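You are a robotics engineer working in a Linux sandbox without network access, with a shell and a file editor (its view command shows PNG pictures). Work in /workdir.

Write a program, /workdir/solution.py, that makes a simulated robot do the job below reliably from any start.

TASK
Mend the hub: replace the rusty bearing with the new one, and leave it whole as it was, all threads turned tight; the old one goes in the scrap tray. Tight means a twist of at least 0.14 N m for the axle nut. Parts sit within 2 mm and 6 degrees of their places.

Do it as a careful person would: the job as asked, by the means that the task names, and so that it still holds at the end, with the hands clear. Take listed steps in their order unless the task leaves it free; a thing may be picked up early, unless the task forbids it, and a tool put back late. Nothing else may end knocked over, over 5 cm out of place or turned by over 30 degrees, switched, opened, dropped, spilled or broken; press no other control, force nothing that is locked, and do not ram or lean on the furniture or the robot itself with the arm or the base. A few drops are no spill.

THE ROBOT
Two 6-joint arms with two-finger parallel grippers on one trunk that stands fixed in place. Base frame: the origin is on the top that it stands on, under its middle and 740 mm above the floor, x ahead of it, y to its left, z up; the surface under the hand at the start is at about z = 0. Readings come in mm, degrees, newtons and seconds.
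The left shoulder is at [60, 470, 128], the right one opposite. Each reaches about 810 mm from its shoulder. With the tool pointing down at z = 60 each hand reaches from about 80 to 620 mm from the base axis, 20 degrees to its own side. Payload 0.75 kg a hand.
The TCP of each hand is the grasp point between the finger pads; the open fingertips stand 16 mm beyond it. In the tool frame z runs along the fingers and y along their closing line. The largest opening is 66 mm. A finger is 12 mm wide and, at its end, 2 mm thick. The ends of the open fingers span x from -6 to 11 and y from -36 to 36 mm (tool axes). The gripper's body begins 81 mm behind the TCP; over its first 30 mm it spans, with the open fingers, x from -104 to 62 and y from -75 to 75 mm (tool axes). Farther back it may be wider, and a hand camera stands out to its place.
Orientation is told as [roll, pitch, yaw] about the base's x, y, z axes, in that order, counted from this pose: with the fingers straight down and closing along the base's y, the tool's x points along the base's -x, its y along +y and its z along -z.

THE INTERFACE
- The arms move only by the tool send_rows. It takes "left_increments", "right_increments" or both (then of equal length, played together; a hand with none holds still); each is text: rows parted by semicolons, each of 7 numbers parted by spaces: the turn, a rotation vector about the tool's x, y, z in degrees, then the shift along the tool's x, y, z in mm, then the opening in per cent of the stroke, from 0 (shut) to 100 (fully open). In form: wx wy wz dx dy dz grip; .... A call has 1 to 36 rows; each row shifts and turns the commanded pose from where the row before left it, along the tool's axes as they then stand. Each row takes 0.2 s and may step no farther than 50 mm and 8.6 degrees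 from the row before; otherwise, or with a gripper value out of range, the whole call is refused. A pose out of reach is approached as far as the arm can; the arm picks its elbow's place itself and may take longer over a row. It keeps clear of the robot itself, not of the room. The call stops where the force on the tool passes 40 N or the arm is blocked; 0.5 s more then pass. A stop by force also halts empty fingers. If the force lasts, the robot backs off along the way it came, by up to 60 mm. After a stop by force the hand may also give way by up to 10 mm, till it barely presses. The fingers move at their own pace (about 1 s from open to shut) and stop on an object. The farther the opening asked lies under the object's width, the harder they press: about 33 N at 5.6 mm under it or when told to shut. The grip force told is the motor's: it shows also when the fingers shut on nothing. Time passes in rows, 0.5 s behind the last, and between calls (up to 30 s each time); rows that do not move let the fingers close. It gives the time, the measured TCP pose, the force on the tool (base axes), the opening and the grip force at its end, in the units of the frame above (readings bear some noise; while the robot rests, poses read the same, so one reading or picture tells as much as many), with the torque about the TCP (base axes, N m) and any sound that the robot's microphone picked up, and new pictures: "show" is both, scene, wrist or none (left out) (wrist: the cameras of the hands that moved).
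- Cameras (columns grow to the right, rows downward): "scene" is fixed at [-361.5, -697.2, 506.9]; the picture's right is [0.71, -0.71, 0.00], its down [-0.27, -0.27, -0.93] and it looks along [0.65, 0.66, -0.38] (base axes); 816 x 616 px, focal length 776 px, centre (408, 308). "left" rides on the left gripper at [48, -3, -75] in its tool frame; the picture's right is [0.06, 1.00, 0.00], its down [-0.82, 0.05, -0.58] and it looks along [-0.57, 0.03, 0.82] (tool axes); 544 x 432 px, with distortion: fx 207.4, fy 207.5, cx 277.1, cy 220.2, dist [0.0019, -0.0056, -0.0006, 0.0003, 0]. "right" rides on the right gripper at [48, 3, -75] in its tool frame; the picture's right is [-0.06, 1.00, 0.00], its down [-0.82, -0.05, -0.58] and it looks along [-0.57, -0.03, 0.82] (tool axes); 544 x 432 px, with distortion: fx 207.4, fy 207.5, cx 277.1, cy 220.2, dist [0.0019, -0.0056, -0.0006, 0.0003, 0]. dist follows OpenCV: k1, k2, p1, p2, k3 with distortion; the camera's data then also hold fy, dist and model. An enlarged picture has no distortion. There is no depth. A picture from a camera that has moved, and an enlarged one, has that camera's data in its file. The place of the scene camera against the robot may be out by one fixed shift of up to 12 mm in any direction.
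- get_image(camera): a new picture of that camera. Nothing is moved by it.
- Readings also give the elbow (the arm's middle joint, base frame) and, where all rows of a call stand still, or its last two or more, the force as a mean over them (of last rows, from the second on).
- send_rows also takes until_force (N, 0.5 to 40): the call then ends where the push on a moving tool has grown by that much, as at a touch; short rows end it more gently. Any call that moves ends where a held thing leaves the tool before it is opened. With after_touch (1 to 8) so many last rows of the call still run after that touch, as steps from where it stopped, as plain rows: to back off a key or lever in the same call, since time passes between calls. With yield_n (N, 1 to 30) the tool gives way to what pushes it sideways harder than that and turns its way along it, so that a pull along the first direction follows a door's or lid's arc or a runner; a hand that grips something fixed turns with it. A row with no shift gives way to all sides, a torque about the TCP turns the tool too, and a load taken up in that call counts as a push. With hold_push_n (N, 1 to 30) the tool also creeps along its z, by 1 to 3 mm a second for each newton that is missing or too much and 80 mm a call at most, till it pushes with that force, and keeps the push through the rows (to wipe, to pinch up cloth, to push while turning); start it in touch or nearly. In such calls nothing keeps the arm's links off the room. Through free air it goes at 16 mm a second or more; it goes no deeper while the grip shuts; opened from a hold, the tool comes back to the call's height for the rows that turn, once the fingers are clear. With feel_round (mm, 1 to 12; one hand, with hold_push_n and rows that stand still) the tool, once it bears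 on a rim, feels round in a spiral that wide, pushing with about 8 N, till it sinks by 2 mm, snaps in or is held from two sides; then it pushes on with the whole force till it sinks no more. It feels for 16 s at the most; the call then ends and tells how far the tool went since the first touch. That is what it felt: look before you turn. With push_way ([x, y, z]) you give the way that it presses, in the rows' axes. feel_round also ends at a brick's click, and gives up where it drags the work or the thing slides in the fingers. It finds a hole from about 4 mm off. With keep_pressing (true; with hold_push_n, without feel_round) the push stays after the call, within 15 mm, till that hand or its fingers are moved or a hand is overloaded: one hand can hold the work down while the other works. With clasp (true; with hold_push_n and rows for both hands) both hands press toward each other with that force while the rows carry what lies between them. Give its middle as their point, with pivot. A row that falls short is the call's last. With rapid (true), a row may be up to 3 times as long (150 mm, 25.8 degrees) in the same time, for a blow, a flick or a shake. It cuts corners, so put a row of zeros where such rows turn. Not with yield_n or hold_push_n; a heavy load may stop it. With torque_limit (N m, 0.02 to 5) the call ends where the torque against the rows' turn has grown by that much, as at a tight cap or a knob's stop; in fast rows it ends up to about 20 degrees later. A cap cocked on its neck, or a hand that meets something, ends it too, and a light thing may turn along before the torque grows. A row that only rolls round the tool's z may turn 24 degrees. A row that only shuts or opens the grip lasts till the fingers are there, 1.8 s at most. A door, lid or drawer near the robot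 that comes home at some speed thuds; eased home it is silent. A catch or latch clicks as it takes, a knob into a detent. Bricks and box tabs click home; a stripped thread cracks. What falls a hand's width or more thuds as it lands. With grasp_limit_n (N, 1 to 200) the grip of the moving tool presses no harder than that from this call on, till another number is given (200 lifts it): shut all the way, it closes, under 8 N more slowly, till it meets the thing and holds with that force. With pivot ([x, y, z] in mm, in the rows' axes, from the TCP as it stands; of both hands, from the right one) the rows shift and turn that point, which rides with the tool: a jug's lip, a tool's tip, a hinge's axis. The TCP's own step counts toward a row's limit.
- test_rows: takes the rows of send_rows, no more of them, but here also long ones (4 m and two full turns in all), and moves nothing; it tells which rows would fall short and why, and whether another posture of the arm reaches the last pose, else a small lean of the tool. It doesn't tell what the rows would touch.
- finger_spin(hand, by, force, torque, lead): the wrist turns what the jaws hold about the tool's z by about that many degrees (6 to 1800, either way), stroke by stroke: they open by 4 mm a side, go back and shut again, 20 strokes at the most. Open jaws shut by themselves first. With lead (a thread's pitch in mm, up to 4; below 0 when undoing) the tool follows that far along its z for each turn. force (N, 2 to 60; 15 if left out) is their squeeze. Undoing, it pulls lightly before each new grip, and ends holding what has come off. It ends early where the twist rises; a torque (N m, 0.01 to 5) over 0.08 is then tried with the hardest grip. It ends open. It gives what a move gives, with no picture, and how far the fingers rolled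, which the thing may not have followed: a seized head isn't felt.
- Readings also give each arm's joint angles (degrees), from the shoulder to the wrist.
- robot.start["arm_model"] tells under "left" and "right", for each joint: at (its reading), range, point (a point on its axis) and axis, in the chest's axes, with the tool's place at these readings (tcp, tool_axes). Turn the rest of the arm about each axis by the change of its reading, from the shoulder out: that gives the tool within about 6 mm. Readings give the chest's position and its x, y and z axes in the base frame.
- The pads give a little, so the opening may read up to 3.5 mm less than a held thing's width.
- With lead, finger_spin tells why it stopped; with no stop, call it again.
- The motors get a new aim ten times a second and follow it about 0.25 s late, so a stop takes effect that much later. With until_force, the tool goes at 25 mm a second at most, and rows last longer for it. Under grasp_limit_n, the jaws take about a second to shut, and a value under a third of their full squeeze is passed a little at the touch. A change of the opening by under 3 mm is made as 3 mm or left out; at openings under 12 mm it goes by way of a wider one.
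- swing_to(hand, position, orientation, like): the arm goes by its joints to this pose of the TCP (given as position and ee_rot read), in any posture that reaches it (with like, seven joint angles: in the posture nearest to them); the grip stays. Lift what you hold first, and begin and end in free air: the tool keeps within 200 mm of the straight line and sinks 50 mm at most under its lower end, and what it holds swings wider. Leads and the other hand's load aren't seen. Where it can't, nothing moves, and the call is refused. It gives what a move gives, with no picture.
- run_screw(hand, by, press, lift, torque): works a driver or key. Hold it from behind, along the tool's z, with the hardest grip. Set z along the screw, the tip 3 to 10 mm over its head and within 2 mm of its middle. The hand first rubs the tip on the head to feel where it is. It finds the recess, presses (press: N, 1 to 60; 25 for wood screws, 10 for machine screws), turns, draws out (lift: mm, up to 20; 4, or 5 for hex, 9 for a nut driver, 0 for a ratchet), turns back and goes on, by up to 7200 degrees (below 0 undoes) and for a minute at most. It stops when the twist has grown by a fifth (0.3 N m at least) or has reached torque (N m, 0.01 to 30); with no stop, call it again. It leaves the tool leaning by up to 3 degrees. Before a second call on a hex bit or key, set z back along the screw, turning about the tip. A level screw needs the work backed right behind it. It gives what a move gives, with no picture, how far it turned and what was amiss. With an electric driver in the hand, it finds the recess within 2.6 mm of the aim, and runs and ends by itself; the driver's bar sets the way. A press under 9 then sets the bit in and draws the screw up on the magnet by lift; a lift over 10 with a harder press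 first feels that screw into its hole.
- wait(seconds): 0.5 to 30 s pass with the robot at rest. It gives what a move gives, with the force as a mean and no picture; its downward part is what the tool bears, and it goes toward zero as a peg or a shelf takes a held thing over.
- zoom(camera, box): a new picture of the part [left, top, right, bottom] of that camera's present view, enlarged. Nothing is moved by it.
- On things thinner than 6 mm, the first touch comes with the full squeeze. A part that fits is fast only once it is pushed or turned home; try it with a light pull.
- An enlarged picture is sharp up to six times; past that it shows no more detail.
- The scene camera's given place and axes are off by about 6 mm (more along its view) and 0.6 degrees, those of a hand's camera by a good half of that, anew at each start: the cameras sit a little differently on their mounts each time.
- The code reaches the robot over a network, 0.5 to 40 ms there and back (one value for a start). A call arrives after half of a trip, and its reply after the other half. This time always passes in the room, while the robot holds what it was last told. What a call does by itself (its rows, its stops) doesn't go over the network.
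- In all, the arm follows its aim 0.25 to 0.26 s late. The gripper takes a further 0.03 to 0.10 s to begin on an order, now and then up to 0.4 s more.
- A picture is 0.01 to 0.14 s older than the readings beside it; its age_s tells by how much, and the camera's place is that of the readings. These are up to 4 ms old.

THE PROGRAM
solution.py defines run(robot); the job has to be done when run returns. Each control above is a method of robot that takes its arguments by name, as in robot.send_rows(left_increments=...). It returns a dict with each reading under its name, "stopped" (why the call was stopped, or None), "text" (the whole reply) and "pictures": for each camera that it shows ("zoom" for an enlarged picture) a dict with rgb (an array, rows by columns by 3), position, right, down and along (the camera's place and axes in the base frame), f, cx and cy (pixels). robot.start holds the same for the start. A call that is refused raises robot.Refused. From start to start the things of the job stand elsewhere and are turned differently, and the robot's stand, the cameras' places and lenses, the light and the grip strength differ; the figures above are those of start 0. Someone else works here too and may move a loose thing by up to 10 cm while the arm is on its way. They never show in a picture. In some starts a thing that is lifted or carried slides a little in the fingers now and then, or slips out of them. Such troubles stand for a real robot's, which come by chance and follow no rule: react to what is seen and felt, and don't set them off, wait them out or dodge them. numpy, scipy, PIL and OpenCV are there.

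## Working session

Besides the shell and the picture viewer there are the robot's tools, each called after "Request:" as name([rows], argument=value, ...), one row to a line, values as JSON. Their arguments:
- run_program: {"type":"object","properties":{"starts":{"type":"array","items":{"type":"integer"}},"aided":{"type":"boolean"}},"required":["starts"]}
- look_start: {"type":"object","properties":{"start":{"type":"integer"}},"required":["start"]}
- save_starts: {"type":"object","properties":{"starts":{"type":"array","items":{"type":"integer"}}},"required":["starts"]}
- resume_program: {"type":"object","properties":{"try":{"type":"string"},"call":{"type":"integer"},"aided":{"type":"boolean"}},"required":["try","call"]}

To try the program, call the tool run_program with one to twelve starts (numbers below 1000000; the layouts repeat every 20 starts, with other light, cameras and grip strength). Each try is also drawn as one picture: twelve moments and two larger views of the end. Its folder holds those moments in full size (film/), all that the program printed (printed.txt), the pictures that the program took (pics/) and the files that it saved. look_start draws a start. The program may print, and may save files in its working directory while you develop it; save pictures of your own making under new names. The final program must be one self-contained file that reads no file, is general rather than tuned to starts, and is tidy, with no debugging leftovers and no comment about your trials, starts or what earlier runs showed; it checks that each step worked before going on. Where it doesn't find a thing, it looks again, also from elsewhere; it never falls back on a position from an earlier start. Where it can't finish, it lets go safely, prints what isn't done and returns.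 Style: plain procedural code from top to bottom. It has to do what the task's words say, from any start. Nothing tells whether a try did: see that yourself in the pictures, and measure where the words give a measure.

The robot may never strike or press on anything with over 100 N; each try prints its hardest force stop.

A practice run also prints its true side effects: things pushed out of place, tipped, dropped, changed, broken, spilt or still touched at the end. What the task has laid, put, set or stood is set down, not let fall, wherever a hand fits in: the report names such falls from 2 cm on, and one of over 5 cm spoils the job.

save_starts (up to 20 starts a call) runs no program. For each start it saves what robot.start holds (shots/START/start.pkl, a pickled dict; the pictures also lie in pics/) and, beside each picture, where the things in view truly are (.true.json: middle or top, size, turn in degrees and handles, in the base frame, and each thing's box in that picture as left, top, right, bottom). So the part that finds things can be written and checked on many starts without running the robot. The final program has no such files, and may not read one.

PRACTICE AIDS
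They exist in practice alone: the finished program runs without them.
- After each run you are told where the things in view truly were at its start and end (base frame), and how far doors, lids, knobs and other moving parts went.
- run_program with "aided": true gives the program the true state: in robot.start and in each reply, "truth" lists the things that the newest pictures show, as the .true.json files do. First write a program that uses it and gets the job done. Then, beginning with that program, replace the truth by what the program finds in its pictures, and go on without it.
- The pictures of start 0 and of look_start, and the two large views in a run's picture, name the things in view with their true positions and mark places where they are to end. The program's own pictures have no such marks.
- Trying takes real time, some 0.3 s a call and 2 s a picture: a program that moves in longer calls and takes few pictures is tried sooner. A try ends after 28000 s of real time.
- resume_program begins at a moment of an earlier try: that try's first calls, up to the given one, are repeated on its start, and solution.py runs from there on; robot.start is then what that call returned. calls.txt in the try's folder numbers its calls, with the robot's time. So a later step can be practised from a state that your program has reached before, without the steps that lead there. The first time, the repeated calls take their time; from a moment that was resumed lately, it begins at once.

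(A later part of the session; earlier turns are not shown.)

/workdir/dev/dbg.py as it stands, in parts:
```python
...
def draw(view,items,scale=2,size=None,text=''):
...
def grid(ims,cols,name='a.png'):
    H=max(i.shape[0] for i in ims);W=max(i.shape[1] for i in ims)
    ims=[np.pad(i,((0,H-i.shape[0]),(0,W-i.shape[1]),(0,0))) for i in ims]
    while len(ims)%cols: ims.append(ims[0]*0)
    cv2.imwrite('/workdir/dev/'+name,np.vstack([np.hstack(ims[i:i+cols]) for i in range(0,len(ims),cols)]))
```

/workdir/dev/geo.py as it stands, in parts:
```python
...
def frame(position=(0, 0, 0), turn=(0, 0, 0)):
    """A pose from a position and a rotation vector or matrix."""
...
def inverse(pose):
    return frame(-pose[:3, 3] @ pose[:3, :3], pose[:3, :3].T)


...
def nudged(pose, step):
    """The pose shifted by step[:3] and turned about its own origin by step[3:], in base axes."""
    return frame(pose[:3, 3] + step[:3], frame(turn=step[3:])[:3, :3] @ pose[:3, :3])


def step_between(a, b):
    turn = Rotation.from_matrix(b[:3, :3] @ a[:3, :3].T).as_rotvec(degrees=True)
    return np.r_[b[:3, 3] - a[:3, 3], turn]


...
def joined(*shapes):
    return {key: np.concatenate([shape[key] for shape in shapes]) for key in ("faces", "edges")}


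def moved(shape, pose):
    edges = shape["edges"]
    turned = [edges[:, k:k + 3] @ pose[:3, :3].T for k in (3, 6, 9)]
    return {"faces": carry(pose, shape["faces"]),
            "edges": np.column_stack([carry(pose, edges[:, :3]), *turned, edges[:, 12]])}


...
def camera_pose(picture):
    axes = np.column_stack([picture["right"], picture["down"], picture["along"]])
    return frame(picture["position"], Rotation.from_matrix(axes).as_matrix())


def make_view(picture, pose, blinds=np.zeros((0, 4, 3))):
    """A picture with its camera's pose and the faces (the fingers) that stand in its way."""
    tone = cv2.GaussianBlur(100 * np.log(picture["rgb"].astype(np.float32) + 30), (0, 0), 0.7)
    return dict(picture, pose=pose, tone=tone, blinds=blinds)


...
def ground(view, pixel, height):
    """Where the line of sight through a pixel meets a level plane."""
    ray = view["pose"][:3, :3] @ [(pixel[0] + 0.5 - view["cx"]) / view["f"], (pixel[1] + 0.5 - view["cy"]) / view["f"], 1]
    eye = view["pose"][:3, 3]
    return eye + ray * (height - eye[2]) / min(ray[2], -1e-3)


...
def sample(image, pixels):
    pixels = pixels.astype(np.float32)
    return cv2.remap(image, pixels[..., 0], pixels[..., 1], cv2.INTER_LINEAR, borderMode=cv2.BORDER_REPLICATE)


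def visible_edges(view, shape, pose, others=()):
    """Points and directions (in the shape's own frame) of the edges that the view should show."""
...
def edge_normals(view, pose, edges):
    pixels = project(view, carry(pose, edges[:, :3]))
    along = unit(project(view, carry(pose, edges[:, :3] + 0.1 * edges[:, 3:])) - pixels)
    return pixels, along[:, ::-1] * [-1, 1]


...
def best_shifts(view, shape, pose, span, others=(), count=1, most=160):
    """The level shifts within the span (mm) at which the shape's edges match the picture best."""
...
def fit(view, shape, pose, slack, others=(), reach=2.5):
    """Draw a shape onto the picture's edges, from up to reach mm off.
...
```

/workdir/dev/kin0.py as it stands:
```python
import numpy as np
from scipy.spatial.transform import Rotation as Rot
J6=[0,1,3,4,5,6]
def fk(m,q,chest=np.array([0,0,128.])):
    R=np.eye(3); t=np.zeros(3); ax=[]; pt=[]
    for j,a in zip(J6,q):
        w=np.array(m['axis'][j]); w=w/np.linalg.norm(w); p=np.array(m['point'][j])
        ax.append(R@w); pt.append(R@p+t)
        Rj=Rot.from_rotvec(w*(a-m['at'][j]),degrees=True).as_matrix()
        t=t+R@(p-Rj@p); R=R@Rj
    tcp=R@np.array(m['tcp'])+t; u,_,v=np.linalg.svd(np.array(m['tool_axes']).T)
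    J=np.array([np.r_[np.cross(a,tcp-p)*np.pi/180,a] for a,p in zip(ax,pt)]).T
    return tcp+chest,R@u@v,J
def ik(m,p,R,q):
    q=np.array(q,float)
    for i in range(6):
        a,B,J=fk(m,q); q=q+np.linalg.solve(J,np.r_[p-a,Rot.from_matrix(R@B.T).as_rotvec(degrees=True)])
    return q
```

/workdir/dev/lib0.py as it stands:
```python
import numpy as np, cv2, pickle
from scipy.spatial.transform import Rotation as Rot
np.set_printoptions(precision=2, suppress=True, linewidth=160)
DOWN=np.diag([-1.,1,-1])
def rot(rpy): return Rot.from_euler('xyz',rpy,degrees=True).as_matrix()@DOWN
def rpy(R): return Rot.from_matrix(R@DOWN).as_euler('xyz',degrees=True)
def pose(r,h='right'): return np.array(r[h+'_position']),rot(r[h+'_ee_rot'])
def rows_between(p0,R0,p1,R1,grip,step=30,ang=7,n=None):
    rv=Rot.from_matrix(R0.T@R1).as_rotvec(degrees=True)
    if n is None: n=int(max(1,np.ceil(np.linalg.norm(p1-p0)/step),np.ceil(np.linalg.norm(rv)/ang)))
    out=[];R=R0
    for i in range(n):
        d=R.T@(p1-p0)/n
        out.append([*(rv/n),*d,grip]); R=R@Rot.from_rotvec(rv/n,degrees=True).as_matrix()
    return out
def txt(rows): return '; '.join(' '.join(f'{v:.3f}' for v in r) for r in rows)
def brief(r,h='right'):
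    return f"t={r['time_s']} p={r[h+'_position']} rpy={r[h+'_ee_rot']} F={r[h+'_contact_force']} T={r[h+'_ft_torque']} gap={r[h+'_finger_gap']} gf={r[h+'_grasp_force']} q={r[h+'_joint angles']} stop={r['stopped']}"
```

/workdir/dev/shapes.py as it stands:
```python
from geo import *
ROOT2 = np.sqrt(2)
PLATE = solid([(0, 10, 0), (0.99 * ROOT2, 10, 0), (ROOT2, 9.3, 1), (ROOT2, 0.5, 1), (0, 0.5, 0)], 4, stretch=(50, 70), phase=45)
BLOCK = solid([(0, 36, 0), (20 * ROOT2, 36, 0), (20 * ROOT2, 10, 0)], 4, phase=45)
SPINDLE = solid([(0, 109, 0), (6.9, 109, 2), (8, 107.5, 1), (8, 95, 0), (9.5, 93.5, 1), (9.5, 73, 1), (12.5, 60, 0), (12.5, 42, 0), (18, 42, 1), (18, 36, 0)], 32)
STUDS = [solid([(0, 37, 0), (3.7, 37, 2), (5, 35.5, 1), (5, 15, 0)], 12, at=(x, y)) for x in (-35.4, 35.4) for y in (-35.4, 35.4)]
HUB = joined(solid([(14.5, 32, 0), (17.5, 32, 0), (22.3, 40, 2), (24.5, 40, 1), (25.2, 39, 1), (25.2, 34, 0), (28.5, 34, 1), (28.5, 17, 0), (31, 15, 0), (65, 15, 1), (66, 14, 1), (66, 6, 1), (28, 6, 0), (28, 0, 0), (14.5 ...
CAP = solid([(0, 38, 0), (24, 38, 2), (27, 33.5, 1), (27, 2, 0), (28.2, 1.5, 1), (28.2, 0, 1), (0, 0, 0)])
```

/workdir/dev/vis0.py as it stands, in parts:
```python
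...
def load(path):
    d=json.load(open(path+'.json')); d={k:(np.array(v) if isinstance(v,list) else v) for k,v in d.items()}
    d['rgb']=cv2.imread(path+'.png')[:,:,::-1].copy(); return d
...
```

```bash
cd /workdir; cat dev/ex0.py dev/vis0.py; python3 -c "
import pickle
hub,m,log,zs=pickle.load(open('runs/012_start15/log.pkl','rb'))
print(hub,m)
print({k:v for k,v in log[0][0].items() if k not in('pictures','truth')})
print({k:v for k,v in log[0][1].items() if k!='rgb'})
print({k:v for k,v in zs[0].items() if k!='rgb'},zs[0]['rgb'].shape)
print(log[0][0]['truth'])
"
```

```text
from lib0 import *
from vis0 import *
S={}
def init(robot,state=None):
    S['robot']=robot; S['r']=robot.start; S['p'],S['R']=pose(robot.start); S['grip']=100
    S['dR']=np.eye(3); S['dp']=np.zeros(3); S['n']=0
    if state:
        S.update(pickle.load(open(state,'rb')))
def save(name):
    pickle.dump({k:v for k,v in S.items() if k not in('robot','r')},open(name,'wb')); print('saved',name,'at call',S['n'])
def call(f,**k):
    r=getattr(S['robot'],f)(**k); S['n']+=1
    if 'right_position' in r: S['r']=r
    return r
def send(p,R,grip=None,step=30,ang=7,n=None,still=0,**k):
    if grip is not None: S['grip']=grip
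    rows=rows_between(S['p'],S['R'],p,R,S['grip'],step,ang,n)+[[0]*6+[S['grip']]]*still
    while len(rows)>36:
        call('send_rows',right_increments=txt(rows[:36])); rows=rows[36:]
    r=call('send_rows',right_increments=txt(rows),**k); S['p'],S['R']=np.array(p,float),R
    if r['stopped']: print('STOP',r['stopped']); S['p'],S['R']=pose(r)
    return r
def true():
    p,R=pose(S['r']); return p+S['dp'],S['dR']@R
def goto(p,yaw=0,tol=.5,it=12,R=None,**k):
    p=np.array(p,float)-S['dp']; R=S['dR'].T@(rot([0,0,yaw]) if R is None else R)
    r=send(p,R,**k)
    for i in range(it):
        pm,Rm=pose(r); e=p-pm; w=Rot.from_matrix(R@Rm.T).as_rotvec(degrees=True)
        if np.abs(e).max()>15 or np.abs(w).max()>10: raise RuntimeError("blocked "+brief(r))
        if np.abs(e).max()<tol and np.abs(w).max()<tol: break
        r=send(S['p']+.8*e,Rot.from_rotvec(.8*w,degrees=True).as_matrix()@S['R'])
    print('goto',i if it else '',true()[0],rpy(true()[1]),'cmd-meas',S['p']-pose(r)[0])
    return r
def grip(g,**k):
    r=send(S['p'],S['R'],grip=g,**k); print('grip',brief(r)); return r
def snap(cam='right'): return call('get_image',camera=cam)['pictures'][cam]
def zoom_at(P,size,cam='scene'):
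    pic=S.get('scene') if cam=='scene' else snap(cam)
    if cam!='scene': P=np.array(P)-S['dp']
    u,v=proj(pic,np.array(P,float))[0]; h=size/2*pic['f']/((np.array(P)-pic['position'])@pic['along'])
    H,W=pic['rgb'].shape[:2]
    return call('zoom',camera=cam,box=[int(max(0,u-h*1.3)),int(max(0,v-h)),int(min(W,u+h*1.3)),int(min(H,v+h))])['pictures']['zoom']
def locate(hub,M,solids,blue=False):
    pic=snap(); c0,R0=campose(pic); tcp=pose(S['r'])[0]
    c=tcp+S['dp']+S['dR']@(c0-tcp)-hub; R=S['dR']@R0
    if blue:
        im=pic['rgb'].astype(float); b=(im[...,2]>1.5*im[...,0])&(im[...,2]>80)
        n,l,st,ce=cv2.connectedComponentsWithStats(b.astype(np.uint8)); k=1+np.argmax(st[1:,4])
        _,d=ray(pic,ce[k],(c,R)); e=np.array([0,0,112])-c; e/=np.linalg.norm(e)
        R=Rot.align_vectors([e],[d])[0].as_matrix()@R
    cp,m,q=fit_cam(pic,M,solids,(c,R))
    S['dR']=cp[1]@R0.T; S['dp']=cp[0]+hub+S['dR']@(tcp-c0)-tcp+S.get('mount',np.zeros(3))
    print('locate',S['dp'],Rot.from_matrix(S['dR']).as_rotvec(degrees=True),round(q,2))
def tell(r=None):
    r=r or S['r']
    t=r.get('truth'); 
    if isinstance(t,dict): t=t['things']
    for x in t or []:
        if 'centre' in x and not any(s in x['name'] for s in('leaflet','push','rocker','fuse','tray')): print('   ',x['name'],x['centre'],x['size'],'yaw',x['yaw'],'tilt',x['tilt'],x['foot_top_z'],{k:v for k,v in x.items() if k not in('name','centre','size','yaw','tilt','foot_top_z','box')})
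CAPM=np.vstack([ring(66,61),ring(24,119)]); CAPS=[(0,0,26.5,81,114),(0,0,23.5,81,118.8),(0,0,64,53,60)]
def extra(r):
    return ' | '.join(l for l in r['text'].split('\n') if not l.startswith(('left','right_','chest','time_s','truth')))
def roll(deg,dz=0,grip=None,n=None,still=0,**k):
    if grip is not None: S['grip']=grip
    n=n or int(np.ceil(abs(deg)/20))
    rows=[[0,0,deg/n,0,0,dz/n,S['grip']]]*n+[[0]*6+[S['grip']]]*still
    r=call('send_rows',right_increments=txt(rows),**k)
    S['p']=S['p']+S['R'][:,2]*dz; S['R']=S['R']@Rot.from_euler('z',deg,degrees=True).as_matrix()
    if r['stopped']: print('STOP',r['stopped']); S['p'],S['R']=pose(r)
    return r
def thing(name,cam='right'):
    t=call('get_image',camera=cam)['truth']
    x=[x for x in t if name in x['name'] and 'centre' in x]
    print([(y['name'],y['centre'],y['size'],y['yaw'],y['tilt'],y['foot_top_z']) for y in x]); return x
def down(d,f=5):
    r=send(S['p']+[0,0,-d],S['R'],step=3,until_force=f); print(brief(r)[:110],true()[0]); return r
import numpy as np, cv2, json, pickle
from scipy.spatial.transform import Rotation as Rot
from scipy.optimize import least_squares
from scipy.ndimage import map_coordinates, gaussian_filter
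np.set_printoptions(precision=2, suppress=True, linewidth=160)
def load(path):
    d=json.load(open(path+'.json')); d={k:(np.array(v) if isinstance(v,list) else v) for k,v in d.items()}
    d['rgb']=cv2.imread(path+'.png')[:,:,::-1].copy(); return d
def campose(pic):
    R=np.column_stack([pic['right'],pic['down'],pic['along']]); u,_,v=np.linalg.svd(R)
    return np.array(pic['position'],float),u@v
def proj(pic,P,cp=None):
    c,R=cp if cp is not None else campose(pic)
    q=(np.atleast_2d(P)-c)@R; x=q[:,0]/q[:,2]; y=q[:,1]/q[:,2]
    if 'dist' in pic:
        k1,k2,p1,p2,k3=pic['dist']; r2=x*x+y*y; s=1+k1*r2+k2*r2**2+k3*r2**3
        x,y=x*s+2*p1*x*y+p2*(r2+2*x*x), y*s+p1*(r2+2*y*y)+2*p2*x*y
    return np.column_stack([pic['f']*x+pic['cx']-.5,pic.get('fy',pic['f'])*y+pic['cy']-.5])
def ray(pic,uv,cp=None):
    c,R=cp if cp is not None else campose(pic)
    d=R@np.array([(uv[0]+.5-pic['cx'])/pic['f'],(uv[1]+.5-pic['cy'])/pic.get('fy',pic['f']),1]); return c,d/np.linalg.norm(d)
def circle(c,r,n=90):
    a=np.arange(n)*2*np.pi/n
    return np.array(c)+np.column_stack([r*np.cos(a),r*np.sin(a),0*a])
def profile(pic,uv,axis_xy,cp=None):
    """(r,z) of a pixel on the vertical plane through the axis that faces the camera"""
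    c,d=ray(pic,uv,cp); n=np.r_[np.array(axis_xy)-c[:2],0]; n/=np.linalg.norm(n)
    t=((np.r_[axis_xy,0]-c)@n)/(d@n); P=c+t*d; s=np.array([n[1],-n[0],0])
    return (P-np.r_[axis_xy,0])@s,P[2]
def rectify(pic,axis_xy,rr,zr,k=8,cp=None,grid=True):
    c,R=cp if cp is not None else campose(pic); n=np.r_[np.array(axis_xy)-c[:2],0]; n/=np.linalg.norm(n); s=np.array([n[1],-n[0],0])
    rs=np.arange(-rr,rr,1/k); zs=np.arange(zr[1],zr[0],-1/k); A,B=np.meshgrid(rs,zs)
    P=np.r_[axis_xy,0]+A.reshape(-1,1)*s+B.reshape(-1,1)*np.array([0,0,1.])
    uv=proj(pic,P,cp).reshape(*A.shape,2).astype(np.float32)
    im=cv2.remap(pic['rgb'][:,:,::-1],uv[...,0],uv[...,1],cv2.INTER_CUBIC).copy()
    if grid:
        ov=im.copy()
        for z in range(int(np.ceil(zr[0]/5)*5),int(zr[1]),5):
            y=int(round((zr[1]-z)*k)); cv2.line(ov,(0,y),(im.shape[1],y),(0,255,0),1); cv2.putText(im,str(z),(2,y-2),0,.45,(0,255,255),1)
        for r in range(-int(rr/5)*5,int(rr),5):
            x=int(round((r+rr)*k)); cv2.line(ov,(x,0),(x,im.shape[0]),(0,255,0),1); cv2.putText(im,str(abs(r)),(x+1,12),0,.4,(0,255,255),1)
        im=cv2.addWeighted(im,.75,ov,.25,0)
    return im

def hidden(c,P,solids):
    d=P-c; h=np.zeros(len(P),bool)
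    for (x,y,r,z0,z1) in solids:
        o=c[:2]-(x,y); a=(d[:,:2]**2).sum(1); b=d[:,:2]@o; disc=b*b-a*(o@o-r*r)
        s=np.sqrt(np.maximum(disc,0)); t0=(-b-s)/a; t1=(-b+s)/a
        ta=(z0-c[2])/d[:,2]; tb=(z1-c[2])/d[:,2]
        lo=np.maximum(np.maximum(t0,np.minimum(ta,tb)),0); hi=np.minimum(np.minimum(t1,np.maximum(ta,tb)),1)
        h|=(disc>0)&(hi>lo)
    return h
def ring(r,z,x=0,y=0,n=None):
    n=n or int(max(24,r*3)); a=np.arange(n)*2*np.pi/n
    return np.column_stack([x+r*np.cos(a),y+r*np.sin(a),z+0*a,-np.sin(a),np.cos(a),0*a])
def find_edges(img,uv,nrm,reach):
    s=np.arange(-reach-1,reach+1.01,.5); q=uv[:,None,:]+s[None,:,None]*nrm[:,None,:]
    t=np.column_stack([-nrm[:,1],nrm[:,0]])[:,None,:]
    prof=sum(cv2.remap(img,(q+k*t)[...,0].astype(np.float32),(q+k*t)[...,1].astype(np.float32),cv2.INTER_LINEAR,borderMode=cv2.BORDER_REPLICATE) for k in(-1.5,0,1.5))/3
    g=np.linalg.norm(prof[:,2:]-prof[:,:-2],axis=2); s=s[1:-1]
    peak=(g[:,1:-1]>=g[:,2:])&(g[:,1:-1]>g[:,:-2])
    k=np.argmax(peak*g[:,1:-1]*np.exp(-.5*(s[1:-1]/reach)**2),axis=1)+1; i=np.arange(len(uv))
    a,b,c=g[i,k-1],g[i,k],g[i,k+1]
    return s[k]+.25*(a-c)/np.minimum(a-2*b+c,-1e-6), b*peak.any(1)
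def overlay(pic,Ps,cp=None,scale=2,col=(0,255,0)):
    im=cv2.resize(pic['rgb'][:,:,::-1],None,fx=scale,fy=scale,interpolation=cv2.INTER_CUBIC)
    for u,v in (proj(pic,Ps[:,:3],cp)+.5)*scale-.5:
        if abs(u)<5000 and abs(v)<5000: cv2.circle(im,(int(round(u*4)),int(round(v*4))),4,col,-1,cv2.LINE_AA,2)
    return im
def fit_cam(pic,M,solids,cp,reaches=(12,8,5,3,2,2),mask=None):
    """camera pose in model frame"""
    img=cv2.GaussianBlur(pic['rgb'].astype(np.float32),(0,0),.7); H,W=img.shape[:2]
    c,R=cp; piv=M[:,:3].mean(0)
    for reach in reaches:
        m=M[~hidden(c,M[:,:3],solids)]; uv=proj(pic,m[:,:3],(c,R))
        ok=(uv[:,0]>3)&(uv[:,0]<W-4)&(uv[:,1]>3)&(uv[:,1]<H-4)
        if mask is not None: ok&=mask(uv)
        m=m[ok];uv=uv[ok]
        t=proj(pic,m[:,:3]+.1*m[:,3:],(c,R))-uv; t/=np.linalg.norm(t,axis=1)[:,None]; n=np.column_stack([-t[:,1],t[:,0]])
        off,st=find_edges(img,uv,n,reach); w=np.clip(st/12,0,1); tgt=uv+off[:,None]*n
        def upd(x):
            dR=Rot.from_rotvec(x[3:],degrees=True).as_matrix(); return piv+dR@(c-piv)+x[:3],dR@R
        def res(x): return np.r_[w*((proj(pic,m[:,:3],upd(x))-tgt)*n).sum(1),x[:3]*.05,x[3:]*.1,x[5]*3]
        s=least_squares(res,np.zeros(6),loss='cauchy',f_scale=max(.3,reach/6)); c,R=upd(s.x)
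    e=np.abs(((proj(pic,m[:,:3],(c,R))-tgt)*n).sum(1))
    return (c,R),m,np.mean((e<.6)&(w>.5))
[ 175. -150.    0.] {'at': [26.44, -12.62, 0.0, 86.58, 0.27, 107.08, 26.39], 'range': [[-175.0, 175.0], [-104.0, 70.0], [0.0, 0.0], [2.0, 178.0], [-175.0, 175.0], [-105.0, 126.0], [-175.0, 175.0]], 'point': [[60.0, -470.0, -48.0], [60.0, -470.0, 0.0], [60.0, -470.0, 0.0], [53.3, -473.3, 305.8], [225.4, -387.7, 361.1], [311.5, -345.0, 388.7], [309.6, -345.4, 284.0]], 'axis': [[0.0, 0.0, 1.0], [-0.4452, 0.8954, 0.0], [0.0, 0.0, 0.0], [-0.4452, 0.8954, 0.0], [0.8606, 0.4279, 0.2763], [-0.4464, 0.8948, 0.0046], [-0.0183, -0.004, -0.9998]], 'slides': [False, False, False, False, False, False, False], 'tcp': [307.9, -345.7, 189.0], 'tool_axes': [[-0.9998, -0.0014, 0.0175], [-0.0015, 1.0, -0.0039], [-0.0175, -0.004, -0.9998]]}
{'stopped': None, 'text': "time_s: 4.7\nleft_position: [300.0, 470.0, 312.2]\nleft_ee_rot: [0.0, 0.9, -0.2]\nleft_contact_force: [-1.1, -0.9, -1.4]\nleft_mean force: [-1.25, -0.42, -1.33]\nleft_ft_torque: [0.02, -0.08, 0.03]\nleft_finger_gap: 65.9\nleft_grasp_force: 0.1\nleft_joint angles: [0.0, -19.8, 0.0, 94.1, 0.0, 106.7, -0.3]\nleft_elbow: [14.1, 470.0, 430.0]\nright_position: [177.2, -148.6, 215.3]\nright_ee_rot: [-0.4, 0.9, 70.2]\nright_contact_force: [4.0, 7.6, 2.4]\nright_mean force: [3.84, 8.28, 2.68]\nright_ft_torque: [-0.09, 0.1, 0.03]\nright_finger_gap: 65.9\nright_grasp_force: 0.0\nright_joint angles: [70.2, -2.6, 0.0, 95.6, -0.4, 88.0, 0.0]\nright_elbow: [75.0, -427.1, 430.1]\nright joints allow a turn about the tool's z of: [170.0, -170.0]\nchest position: [0.0, 0.0, 128.0]\nchest axes: [[1.0, 0.0, 0.0], [0.0, 1.0, 0.0], [0.0, 0.0, 1.0]]", 'time_s': 4.7, 'left_position': [300.0, 470.0, 312.2], 'left_ee_rot': [0.0, 0.9, -0.2], 'left_contact_force':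 [-1.1, -0.9, -1.4], 'left_mean force': [-1.25, -0.42, -1.33], 'left_ft_torque': [0.02, -0.08, 0.03], 'left_finger_gap': 65.9, 'left_grasp_force': 0.1, 'left_joint angles': [0.0, -19.8, 0.0, 94.1, 0.0, 106.7, -0.3], 'left_elbow': [14.1, 470.0, 430.0], 'right_position': [177.2, -148.6, 215.3], 'right_ee_rot': [-0.4, 0.9, 70.2], 'right_contact_force': [4.0, 7.6, 2.4], 'right_mean force': [3.84, 8.28, 2.68], 'right_ft_torque': [-0.09, 0.1, 0.03], 'right_finger_gap': 65.9, 'right_grasp_force': 0.0, 'right_joint angles': [70.2, -2.6, 0.0, 95.6, -0.4, 88.0, 0.0], 'right_elbow': [75.0, -427.1, 430.1], "right joints allow a turn about the tool's z of": [170.0, -170.0], 'chest position': [0.0, 0.0, 128.0], 'chest axes': [[1.0, 0.0, 0.0], [0.0, 1.0, 0.0], [0.0, 0.0, 1.0]]}
{'position': array([ 158.7, -192.5,  290.7]), 'right': array([-0.919 ,  0.3942, -0.0089]), 'down': array([0.3214, 0.7619, 0.5624]), 'along': array([ 0.2285,  0.5139, -0.8268]), 'f': 207.4, 'cx': 277.1, 'cy': 220.2, 'fy': 207.5, 'dist': array([ 0.0019, -0.0056, -0.0006,  0.0003,  0.    ]), 'model': 'radial', 'age_s': 0.04}
{'position': array([ 158.7, -192.5,  290.7]), 'right': array([-0.919 ,  0.3942, -0.0089]), 'down': array([0.3214, 0.7619, 0.5624]), 'along': array([ 0.2285,  0.5139, -0.8268]), 'f': 512.5, 'cx': 264.9, 'cy': 322.9, 'age_s': 0.023} (435, 544, 3)
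[{'name': 'new bearing', 'centre': [225.0, -296.0, 8.0], 'size': [45.0, 45.0, 15.0], 'yaw': -104.0, 'tilt': 0, 'foot_top_z': [0.0, 15.0]}, {'name': 'trailer hub', 'centre': [175.0, -150.0, 67.0], 'size': [132.0, 132.0, 40.0], 'yaw': -90.0, 'tilt': 0, 'foot_top_z': [47.0, 87.0]}, {'name': 'dust cap', 'centre': [175.0, -150.0, 100.0], 'size': [56.0, 56.0, 38.0], 'yaw': -90.0, 'tilt': 0, 'foot_top_z': [81.0, 119.0]}, {'name': 'scrap tray', 'top': [205.0, 80.0, 4.0], 'size': [124.0, 94.0], 'yaw': -90.0}, {'name': 'scrap tray', 'centre': [205.0, 80.0, 14.0], 'size': [130.0, 100.0, 28.0], 'yaw': -90.0, 'tilt': 0, 'foot_top_z': [0.0, 28.0]}, {'name': 'fuse holder', 'centre': [270.0, 595.0, 10.0], 'size': [170.0, 106.0, 20.0], 'yaw': -90.0, 'tilt': 0, 'foot_top_z': [0.0, 20.0]}, {'name': 'leaflet', 'centre': [543.0, -41.0, 133.0], 'size': [420.0, 193.0, 265.0], 'yaw': -99.0, 'tilt': 0, 'foot_top_z': [0.0, 265.0]}]
```

View /workdir/start0/pics/000_scene.png

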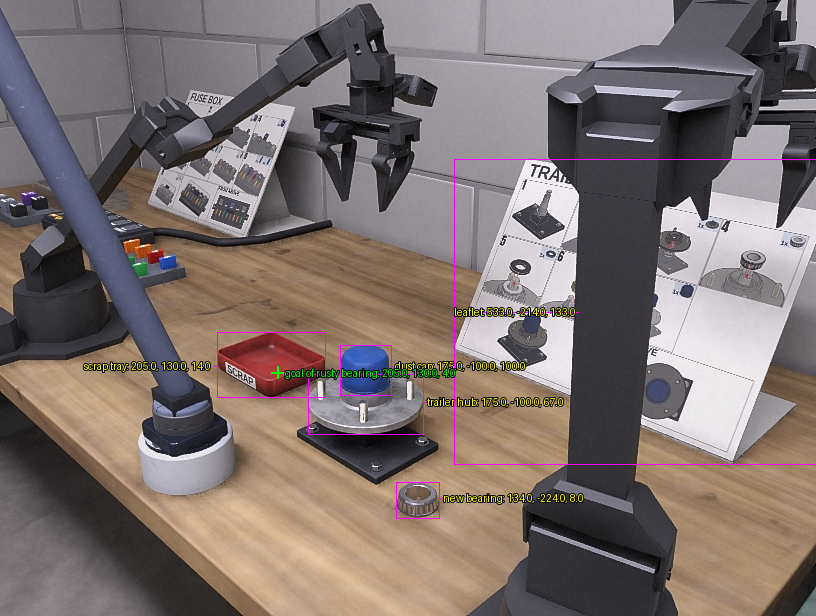

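```bash
cd /workdir/dev; cat > c1.py <<'EOF'
from dbg import *
from shapes import *
import sys,time
ASM=joined(moved(HUB,frame((0,0,47))),moved(CAP,frame((0,0,81))))
BASE=joined(PLATE,BLOCK)
def blue_fix(view,hub):
    im=view['rgb'].astype(float); b=(im[...,2]>1.5*im[...,0])&(im[...,2]>80)
    n,l,st,ce=cv2.connectedComponentsWithStats(b.astype(np.uint8))
    if n<2: return hub
    k=1+np.argmax(st[1:,4]); g=ground(view,ce[k],110); g[2]=0
    return g
if __name__=='__main__':
  s=sys.argv[1]
  hub,m,log,zs=pickle.load(open(f'../runs/012_start{s}/log.pkl','rb'))
  ims=[]
  for i,(r,pic) in enumerate(log):
    v=make_view(pic,camera_pose(pic)); t=time.time()
    g=blue_fix(v,hub)
    if np.linalg.norm(g-hub)>40: g=hub
    p=frame(g); p=nudged(p,np.r_[best_shifts(v,ASM,p,15)[0],0,0,0])
    p,q,_=fit(v,ASM,p,[8,8,8,3,3,4],reach=5)
    p,q,_=fit(v,ASM,p,[8,8,8,3,3,4],reach=2)
    print(i,step_between(frame(hub),p),round(q,2),round(time.time()-t,2))
    ims.append(draw(v,[(ASM,p),(BASE,p)],scale=2,size=480,text=f'{i} {q:.2f}'))
  grid(ims[:12],4)
EOF
python3 c1.py 15
```

```text
0 [-12.14  -1.08   0.46   1.54   2.53  -4.91] 0.66 0.11
1 [-8.87 -2.94  0.24  1.76  2.34  1.36] 0.61 0.1
2 [-3.12 -1.94  0.2   0.35  1.24 -1.65] 0.34 0.1
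3 [-9.46  1.47  0.36  0.47  3.14  0.99] 0.56 0.1
4 [-11.32  -1.21   0.18   0.76   1.69   1.91] 0.61 0.1
5 [-10.09   1.5   -0.12   0.47   2.13   0.46] 0.59 0.11
6 [-8.65 -2.8   0.38  1.88  2.33  1.  ] 0.57 0.1
7 [-6.79 -3.85  0.12  1.62  2.86  0.23] 0.5 0.09
8 [-10.61  -1.88   0.26   1.76   2.39   2.32] 0.55 0.1
9 [-1.56 -3.31 -0.46  2.4   2.1   1.6 ] 0.63 0.09
10 [ 7.05 -3.04 -1.71  2.94  1.86  1.7 ] 0.54 0.09
11 [ 12.65 -11.64   1.29   1.49   2.32   0.89] 0.7 0.08
12 [ 7.92 11.54  6.56  3.62  2.61 -1.38] 0.59 0.09
13 [15.21  7.53  3.76  0.91  0.97  0.57] 0.37 0.08
14 [-4.03 -1.04 -3.73  2.83 -3.99  0.48] 0.2 0.09
15 [ -2.1  -12.68  -0.02  -1.15  -1.36  -1.51] 0.2 0.08
16 [-4.68 -3.51 -1.32  1.77  1.82  1.32] 0.56 0.09
17 [-7.5  13.79  4.65  3.16  2.84  1.06] 0.58 0.1
18 [-3.37 14.72  4.63  2.76  3.08  0.99] 0.55 0.09
19 [-7.67 13.62  4.73  3.    2.89  1.08] 0.6 0.1
20 [-21.76   2.11  -0.86  -0.73   3.93  -7.52] 0.61 0.09
21 [-10.95  -1.82   0.35   1.73   2.41   2.83] 0.58 0.1
```

View /workdir/dev/a.png

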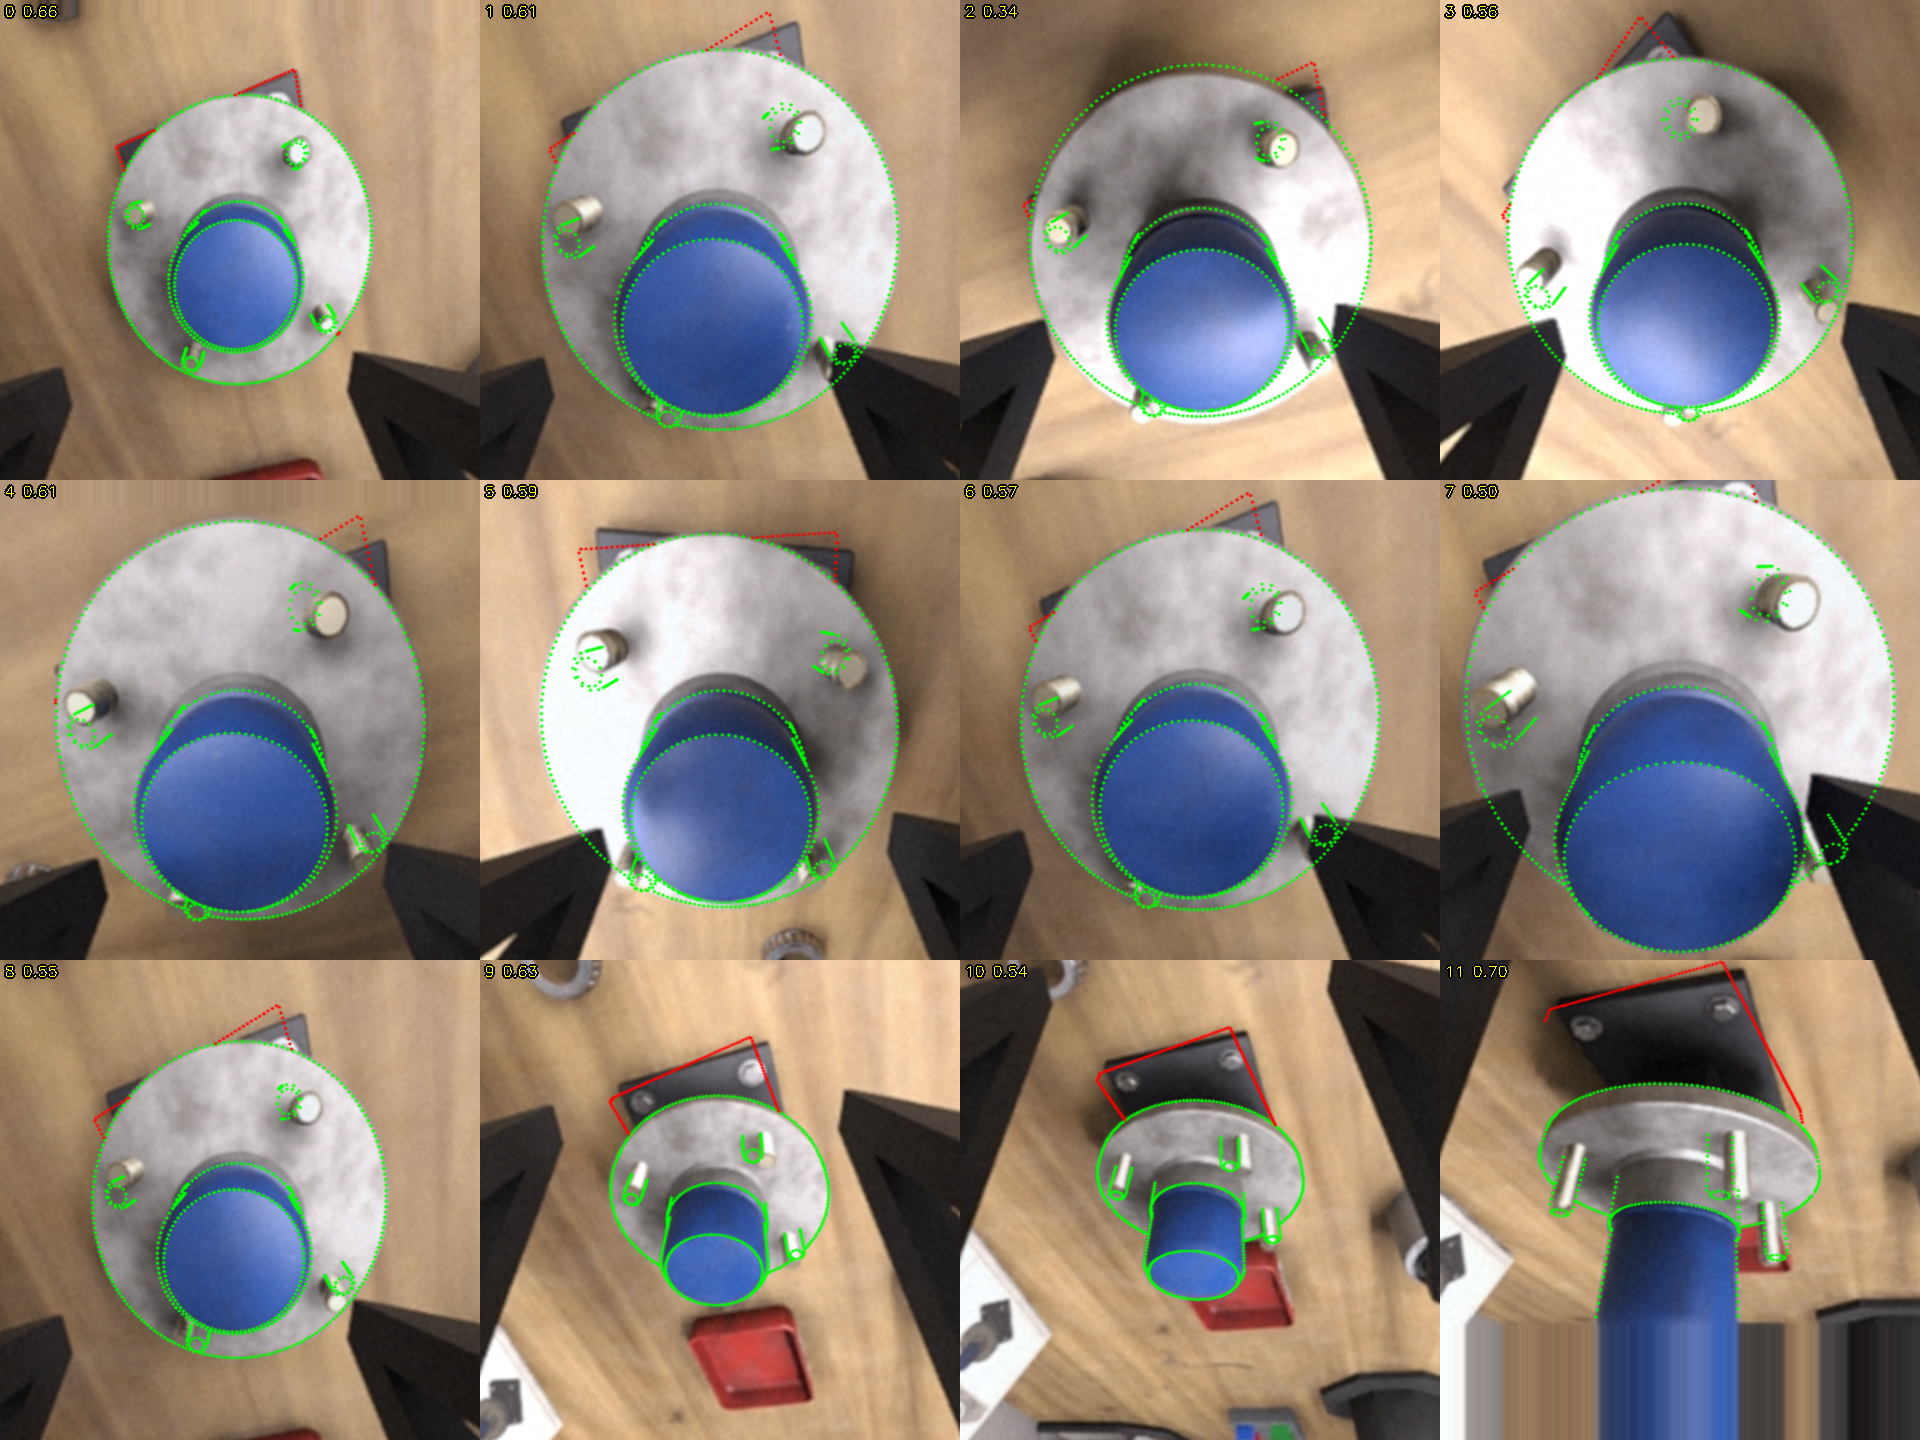

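```bash
cd /workdir/dev; cat >> geo.py <<'EOF'


def best_turn(view, shape, pose, span, others=()):
    """The pose turned about its own axis, by up to span degrees, so that its edges match the picture best."""
    edges = visible_edges(view, shape, pose, others)
    edges = edges[np.abs(edges[:, 0] * edges[:, 3] + edges[:, 1] * edges[:, 4]) + np.abs(edges[:, 5]) > 0.9]
    if len(edges) < 6:
        return pose
    tone = cv2.GaussianBlur(view["tone"], (0, 0), 0.7)
    poses, scores = [pose @ frame(turn=(0, 0, angle)) for angle in np.linspace(-span, span, 31)], []
    for turned in poses:
        pixels, normals = edge_normals(view, turned, edges)
        slope = np.linalg.norm(sample(tone, (pixels + normals)[None]) - sample(tone, (pixels - normals)[None]), axis=2)
        scores.append((slope / (slope + 15)).mean())
    return poses[int(np.argmax(scores))]
EOF
cat > c2.py <<'EOF'
from c1 import *
ALL=joined(ASM,BASE)
out={}
for s in (15,22,43,64,1,29):
  hub,m,log,zs=pickle.load(open(f'../runs/012_start{s}/log.pkl','rb'))
  res=[];ims=[]
  for i,(r,pic) in enumerate(log):
    v=make_view(pic,camera_pose(pic))
    g=blue_fix(v,hub)
    if np.linalg.norm(g-hub)>40: g=hub
    best=None
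    for g in (g,hub):
     for sh in best_shifts(v,ASM,frame(g),25,count=2):
      p=frame(g+sh)
      p,q,_=fit(v,ASM,p,[8,8,8,3,3,1],reach=6)
      p=best_turn(v,ALL,p,12)
      p,q,mt=fit(v,ALL,p,[8,8,8,3,3,4],reach=2.5)
      if best is None or q>best[1]: best=(p,q,mt)
    p,q,mt=best
    res.append((r,{k:x for k,x in v.items() if k!='tone'},p,q,mt))
  print(s,np.array([x[3] for x in res]))
  out[s]=(hub,m,res)
pickle.dump(out,open('cal.pkl','wb'))
EOF
time python3 c2.py
```

```text
15 [0.65 0.62 0.54 0.58 0.63 0.62 0.6  0.51 0.61 0.69 0.66 0.81 0.63 0.41 0.52 0.29 0.58 0.63 0.54 0.62 0.63 0.61]
22 [0.67 0.6  0.58 0.53 0.63 0.61 0.59 0.52 0.66 0.68 0.67 0.79 0.65 0.45 0.58 0.57 0.62 0.64 0.56 0.61 0.58 0.67]
43 [0.63 0.46 0.55 0.55 0.6  0.56 0.54 0.26 0.61 0.58 0.62 0.55 0.52 0.27 0.55 0.44 0.64 0.63 0.43 0.63 0.58 0.64]
64 [0.65 0.55 0.57 0.57 0.6  0.61 0.6  0.35 0.64 0.65 0.68 0.78 0.6  0.52 0.65 0.72 0.62 0.64 0.33 0.61 0.64 0.64]
1 [0.77 0.64 0.69 0.66 0.68 0.67 0.61 0.56 0.72 0.78 0.71 0.77 0.56 0.46 0.45 0.25 0.74 0.68 0.58 0.72 0.55 0.72]
29 [0.68 0.62 0.64 0.66 0.67 0.65 0.6  0.57 0.65 0.77 0.7  0.81 0.67 0.47 0.68 0.75 0.71 0.71 0.58 0.68 0.6  0.66]
real	0m51.723s
user	1m40.450s
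sys	0m2.191s
```

```bash
cd /workdir/dev; cat > c3.py <<'EOF'
from dbg import *
from kin0 import *
from lib0 import pose as rpose
D=pickle.load(open('cal.pkl','rb'))
def FK(m,q):
    p,R,J=fk(m,q); return frame(p,R),J
for s,(hub,m,res) in D.items():
    data=[]
    for i,(r,v,p,q,mt) in enumerate(res):
        if q<0.5: continue
        T=frame(*rpose(r)); qq=np.array(r['right_joint angles'])[J6]
        C=v['pose']; M=inverse(T)@C
        data.append((i,T,qq,M,inverse(p)@C,FK(m,qq)))   # camera in the hub frame
    # mount from readings
    M0=data[0][3]
    def model(x,d):
        i,T,qq,M,Ch,(F,J)=d
        F2,_=FK(m,qq+x[:6])
        return F2@inverse(F)@T@M0@frame(x[6:9],x[9:12])
    def resid(x,raw=False):
        o=[]
        for d in data:
            H=model(x,d)@inverse(d[4])   # hub as seen
            e=step_between(frame(hub+[0,0,80]),H@frame((0,0,80)))
            o.append(e if raw else e*[1,1,1,2,2,1])
        return np.array(o) if raw else np.r_[np.ravel(o),x[:6]*.01,x[6:]*.01]
    sol=least_squares(resid,np.zeros(12),loss='soft_l1')
    R=resid(sol.x,True)
    print(s,hub,'dq',sol.x[:6],'mount',sol.x[6:],'rms',R.std(0))
    print('  FK-read',np.array([step_between(d[5][0],d[1]) for d in data]).std(0), 'M0',M0[:3,3])
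    if s in(15,22):
        for d,e in zip(data,R): print('   ',d[0],d[2],e)
EOF
python3 c3.py
```

```text
15 [ 175. -150.    0.] dq [ 1.31  0.65  0.07 -2.97 -0.99 -5.58] mount [ 3.73  7.02 -1.47  0.76 -0.77  0.98] rms [0.56 0.79 1.39 0.4  0.43 0.59]
  FK-read [0.19 0.25 0.22 0.05 0.03 0.04] M0 [ 48.75   2.01 -74.66]
    0 [70.2 -2.6 95.6 -0.4 88.   0. ] [ 0.22 -0.08  0.74 -0.18 -0.01  0.72]
    1 [ 70.2  -1.7 106.8  -0.4  74.8   0. ] [-0.18 -0.7   0.48 -0.06 -0.1   0.96]
    2 [ 70.2  -1.6 107.1  -0.8  74.8 -89.4] [ 0.51 -0.14  0.47 -0.02 -0.15  0.36]
    3 [  70.2   -1.6  107.1   -0.7   74.6 -159.2] [ 0.57  0.35  0.33  0.04  0.2  -0.7 ]
    4 [ 70.3  -1.5 107.1  -0.7  74.8  89.7] [-0.47  0.12  0.62  0.01 -0.15 -0.38]
    5 [ 70.3  -1.5 107.1  -0.8  74.6 159.7] [ 0.13  0.48  0.55  0.24 -0.23 -0.6 ]
    6 [ 70.3  -1.5 107.1  -0.6  74.7   0.3] [-0.06 -0.77  0.77  0.03 -0.14  1.05]
    7 [ 68.2  -2.1 114.7   3.   65.6  -3.1] [ 0.07 -1.11  0.05 -0.17 -0.2  -0.61]
    8 [ 70.3  -3.3 101.7  -0.5  82.   -0.3] [ 0.12 -0.47  0.52 -0.17 -0.07  0.5 ]
    9 [ 70.1 -23.7 121.   -0.5  82.7  -0.5] [ 0.17  0.15  0.23  0.29 -0.11  0.3 ]
    10 [ 70.1 -37.9 137.4  -0.5  80.   -0.4] [ 0.59  2.19 -0.73  0.11 -0.04  0.32]
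    11 [ 70.  -31.1 149.8  -0.6  60.8  -0.5] [ 0.01  0.06  2.2   0.04 -0.07  0.24]
    12 [ 46.1 -20.2 126.2  -0.5  74.4 -44.8] [ 0.16  0.65 -0.66  0.66  0.43  1.25]
    14 [ 96.7 -19.6 125.9  -0.8  74.5  45. ] [ 1.96  1.15 -2.19 -0.   -0.07  0.43]
    16 [ 70.8 -14.7 113.5  -0.8  81.7   0.3] [ 0.34 -0.01 -0.71 -0.28 -0.15  0.46]
    17 [52.6  0.  97.5 -0.5 83.  -0.6] [-0.73  0.69 -0.46  0.56  1.24 -0.11]
    18 [ 52.6   1.3 102.9  -0.5  75.5 -80.2] [-0.46  0.52 -1.79  0.45  0.64 -0.89]
    19 [52.5  0.9 97.3 -0.5 83.  -0.3] [-0.52  0.36 -0.89  0.47  1.16  0.44]
    20 [  70.3   18.2   72.9   -0.6   89.4 -149.8] [-0.46 -1.37 -4.58 -1.3   0.52 -0.13]
    21 [ 70.2  -2.2 100.8  -0.6  82.2  -0.6] [-0.14 -0.6   0.64 -0.21 -0.02  0.48]
22 [ 175. -100.    0.] dq [ 0.16  0.38  0.52 -1.94 -0.38 -9.39] mount [ 5.84  2.71 -2.41  0.56 -4.49  6.41] rms [0.37 0.77 1.31 0.25 0.39 0.61]
  FK-read [0.22 0.19 0.32 0.07 0.02 0.04] M0 [ 46.6   2.1 -74.9]
    0 [73.   6.4 84.6 -0.5 90.   0.7] [-0.04 -0.22  0.68 -0.13  0.08  0.11]
    1 [73.   6.9 95.5 -0.5 77.3  0.6] [ 0.05 -0.47  0.21 -0.15 -0.02 -0.09]
    2 [ 72.9   7.   96.   -0.5  77.  -89.6] [ 0.36  0.1   0.34  0.07 -0.13 -0.73]
    3 [  72.9    7.1   96.1   -0.5   76.7 -159.2] [-0.31  0.16  0.65  0.09  0.1  -1.04]
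    4 [72.9  7.2 96.1 -0.6 76.8 89.9] [-0.41 -0.24  0.26  0.15 -0.26 -1.03]
    5 [ 72.9   7.2  96.1  -0.5  76.9 159.7] [-0.19  0.21  0.09  0.21 -0.28 -1.17]
    6 [72.9  7.2 96.1 -0.5 77.   0.4] [-0.06 -0.69  0.08 -0.24  0.02  0.09]
    7 [ 72.6   7.8 102.4   2.1  68.1  -1.9] [ 0.14 -0.93 -0.1  -0.31  0.12 -0.1 ]
    8 [72.6  5.6 90.8 -0.5 84.1 -0.5] [ 0.16 -0.46  0.52 -0.17 -0.03  0.05]
    9 [ 72.8 -14.1 112.6  -0.5  81.7  -0.3] [-0.33  0.15  0.94  0.53 -0.17 -0.31]
    10 [ 73.  -27.3 130.7  -0.5  76.   -0.1] [ 0.16  2.11 -0.04  0.29 -0.11 -0.09]
    11 [ 72.8 -20.4 142.2  -0.6  57.6  -0.1] [-0.55  0.56  2.02 -0.15 -0.11 -0.33]
    12 [ 52.3 -11.9 118.3  -0.4  74.1 -44.9] [-0.25  1.42 -1.39  0.24  0.38  0.49]
    14 [ 95.  -10.8 117.7  -0.7  73.9  44.6] [ 0.95  1.79 -1.74 -0.06 -0.06 -0.04]
    15 [ 94.8  -4.2 126.2  -0.7  57.8  44.6] [0.3  0.06 1.49 0.2  0.2  0.13]
    16 [ 73.1  -5.4 104.1  -0.8  81.7   0.2] [-0.1  -0.03 -0.38 -0.01 -0.17 -0.15]
    17 [57.2  8.6 86.8 -0.5 85.3 -0.3] [-0.85  0.11 -1.4   0.46  1.2  -0.39]
    18 [ 57.2   9.8  91.6  -0.4  78.  -79.7] [ 0.09 -0.46 -1.56  0.13  0.28 -0.6 ]
    19 [57.1  9.6 86.4 -0.4 85.  -0.5] [-0.24 -0.21 -1.28  0.47  1.09 -0.27]
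    20 [  72.7   29.5   55.2   -0.5   95.6 -150. ] [-0.06 -0.58 -4.06 -0.29  0.61 -2.33]
    21 [72.8  6.9 89.6 -0.5 84.6 -0.5] [ 0.38 -0.18  0.84 -0.15 -0.06  0.  ]
43 [ 175. -200.    0.] dq [-1.14  0.6   0.38 -0.22  0.95 13.9 ] mount [-13.98   5.44 -13.68   0.79   7.68 -10.88] rms [0.49 1.53 1.51 0.53 0.55 1.77]
  FK-read [0.2  0.19 0.24 0.06 0.04 0.04] M0 [ 48.22   3.53 -74.69]
64 [ 175. -100.    0.] dq [-1.33 -0.02  0.55  1.07  1.07 29.65] mount [-23.46  11.52  -3.75  -0.02  15.74 -22.69] rms [0.57 1.   1.47 0.38 0.43 0.45]
  FK-read [0.22 0.19 0.28 0.06 0.03 0.05] M0 [ 46.8    3.15 -74.8 ]
1 [ 125. -100.    0.] dq [-1.26 -0.9   2.23  4.73 -1.68 -4.44] mount [ 4.82  3.95  0.1   0.4  -2.99  4.38] rms [1.25 0.76 1.31 0.61 0.29 0.42]
  FK-read [0.23 0.22 0.25 0.04 0.04 0.05] M0 [ 47.37   3.1  -74.9 ]
29 [ 175. -100.    0.] dq [-0.73 -0.28  1.12  1.44 -0.65 -1.67] mount [ 3.61  3.43 -1.88  0.36 -1.88  2.94] rms [0.76 0.66 0.94 0.26 0.34 0.54]
  FK-read [0.3  0.22 0.25 0.06 0.04 0.05] M0 [ 48.8    3.   -74.84]
```

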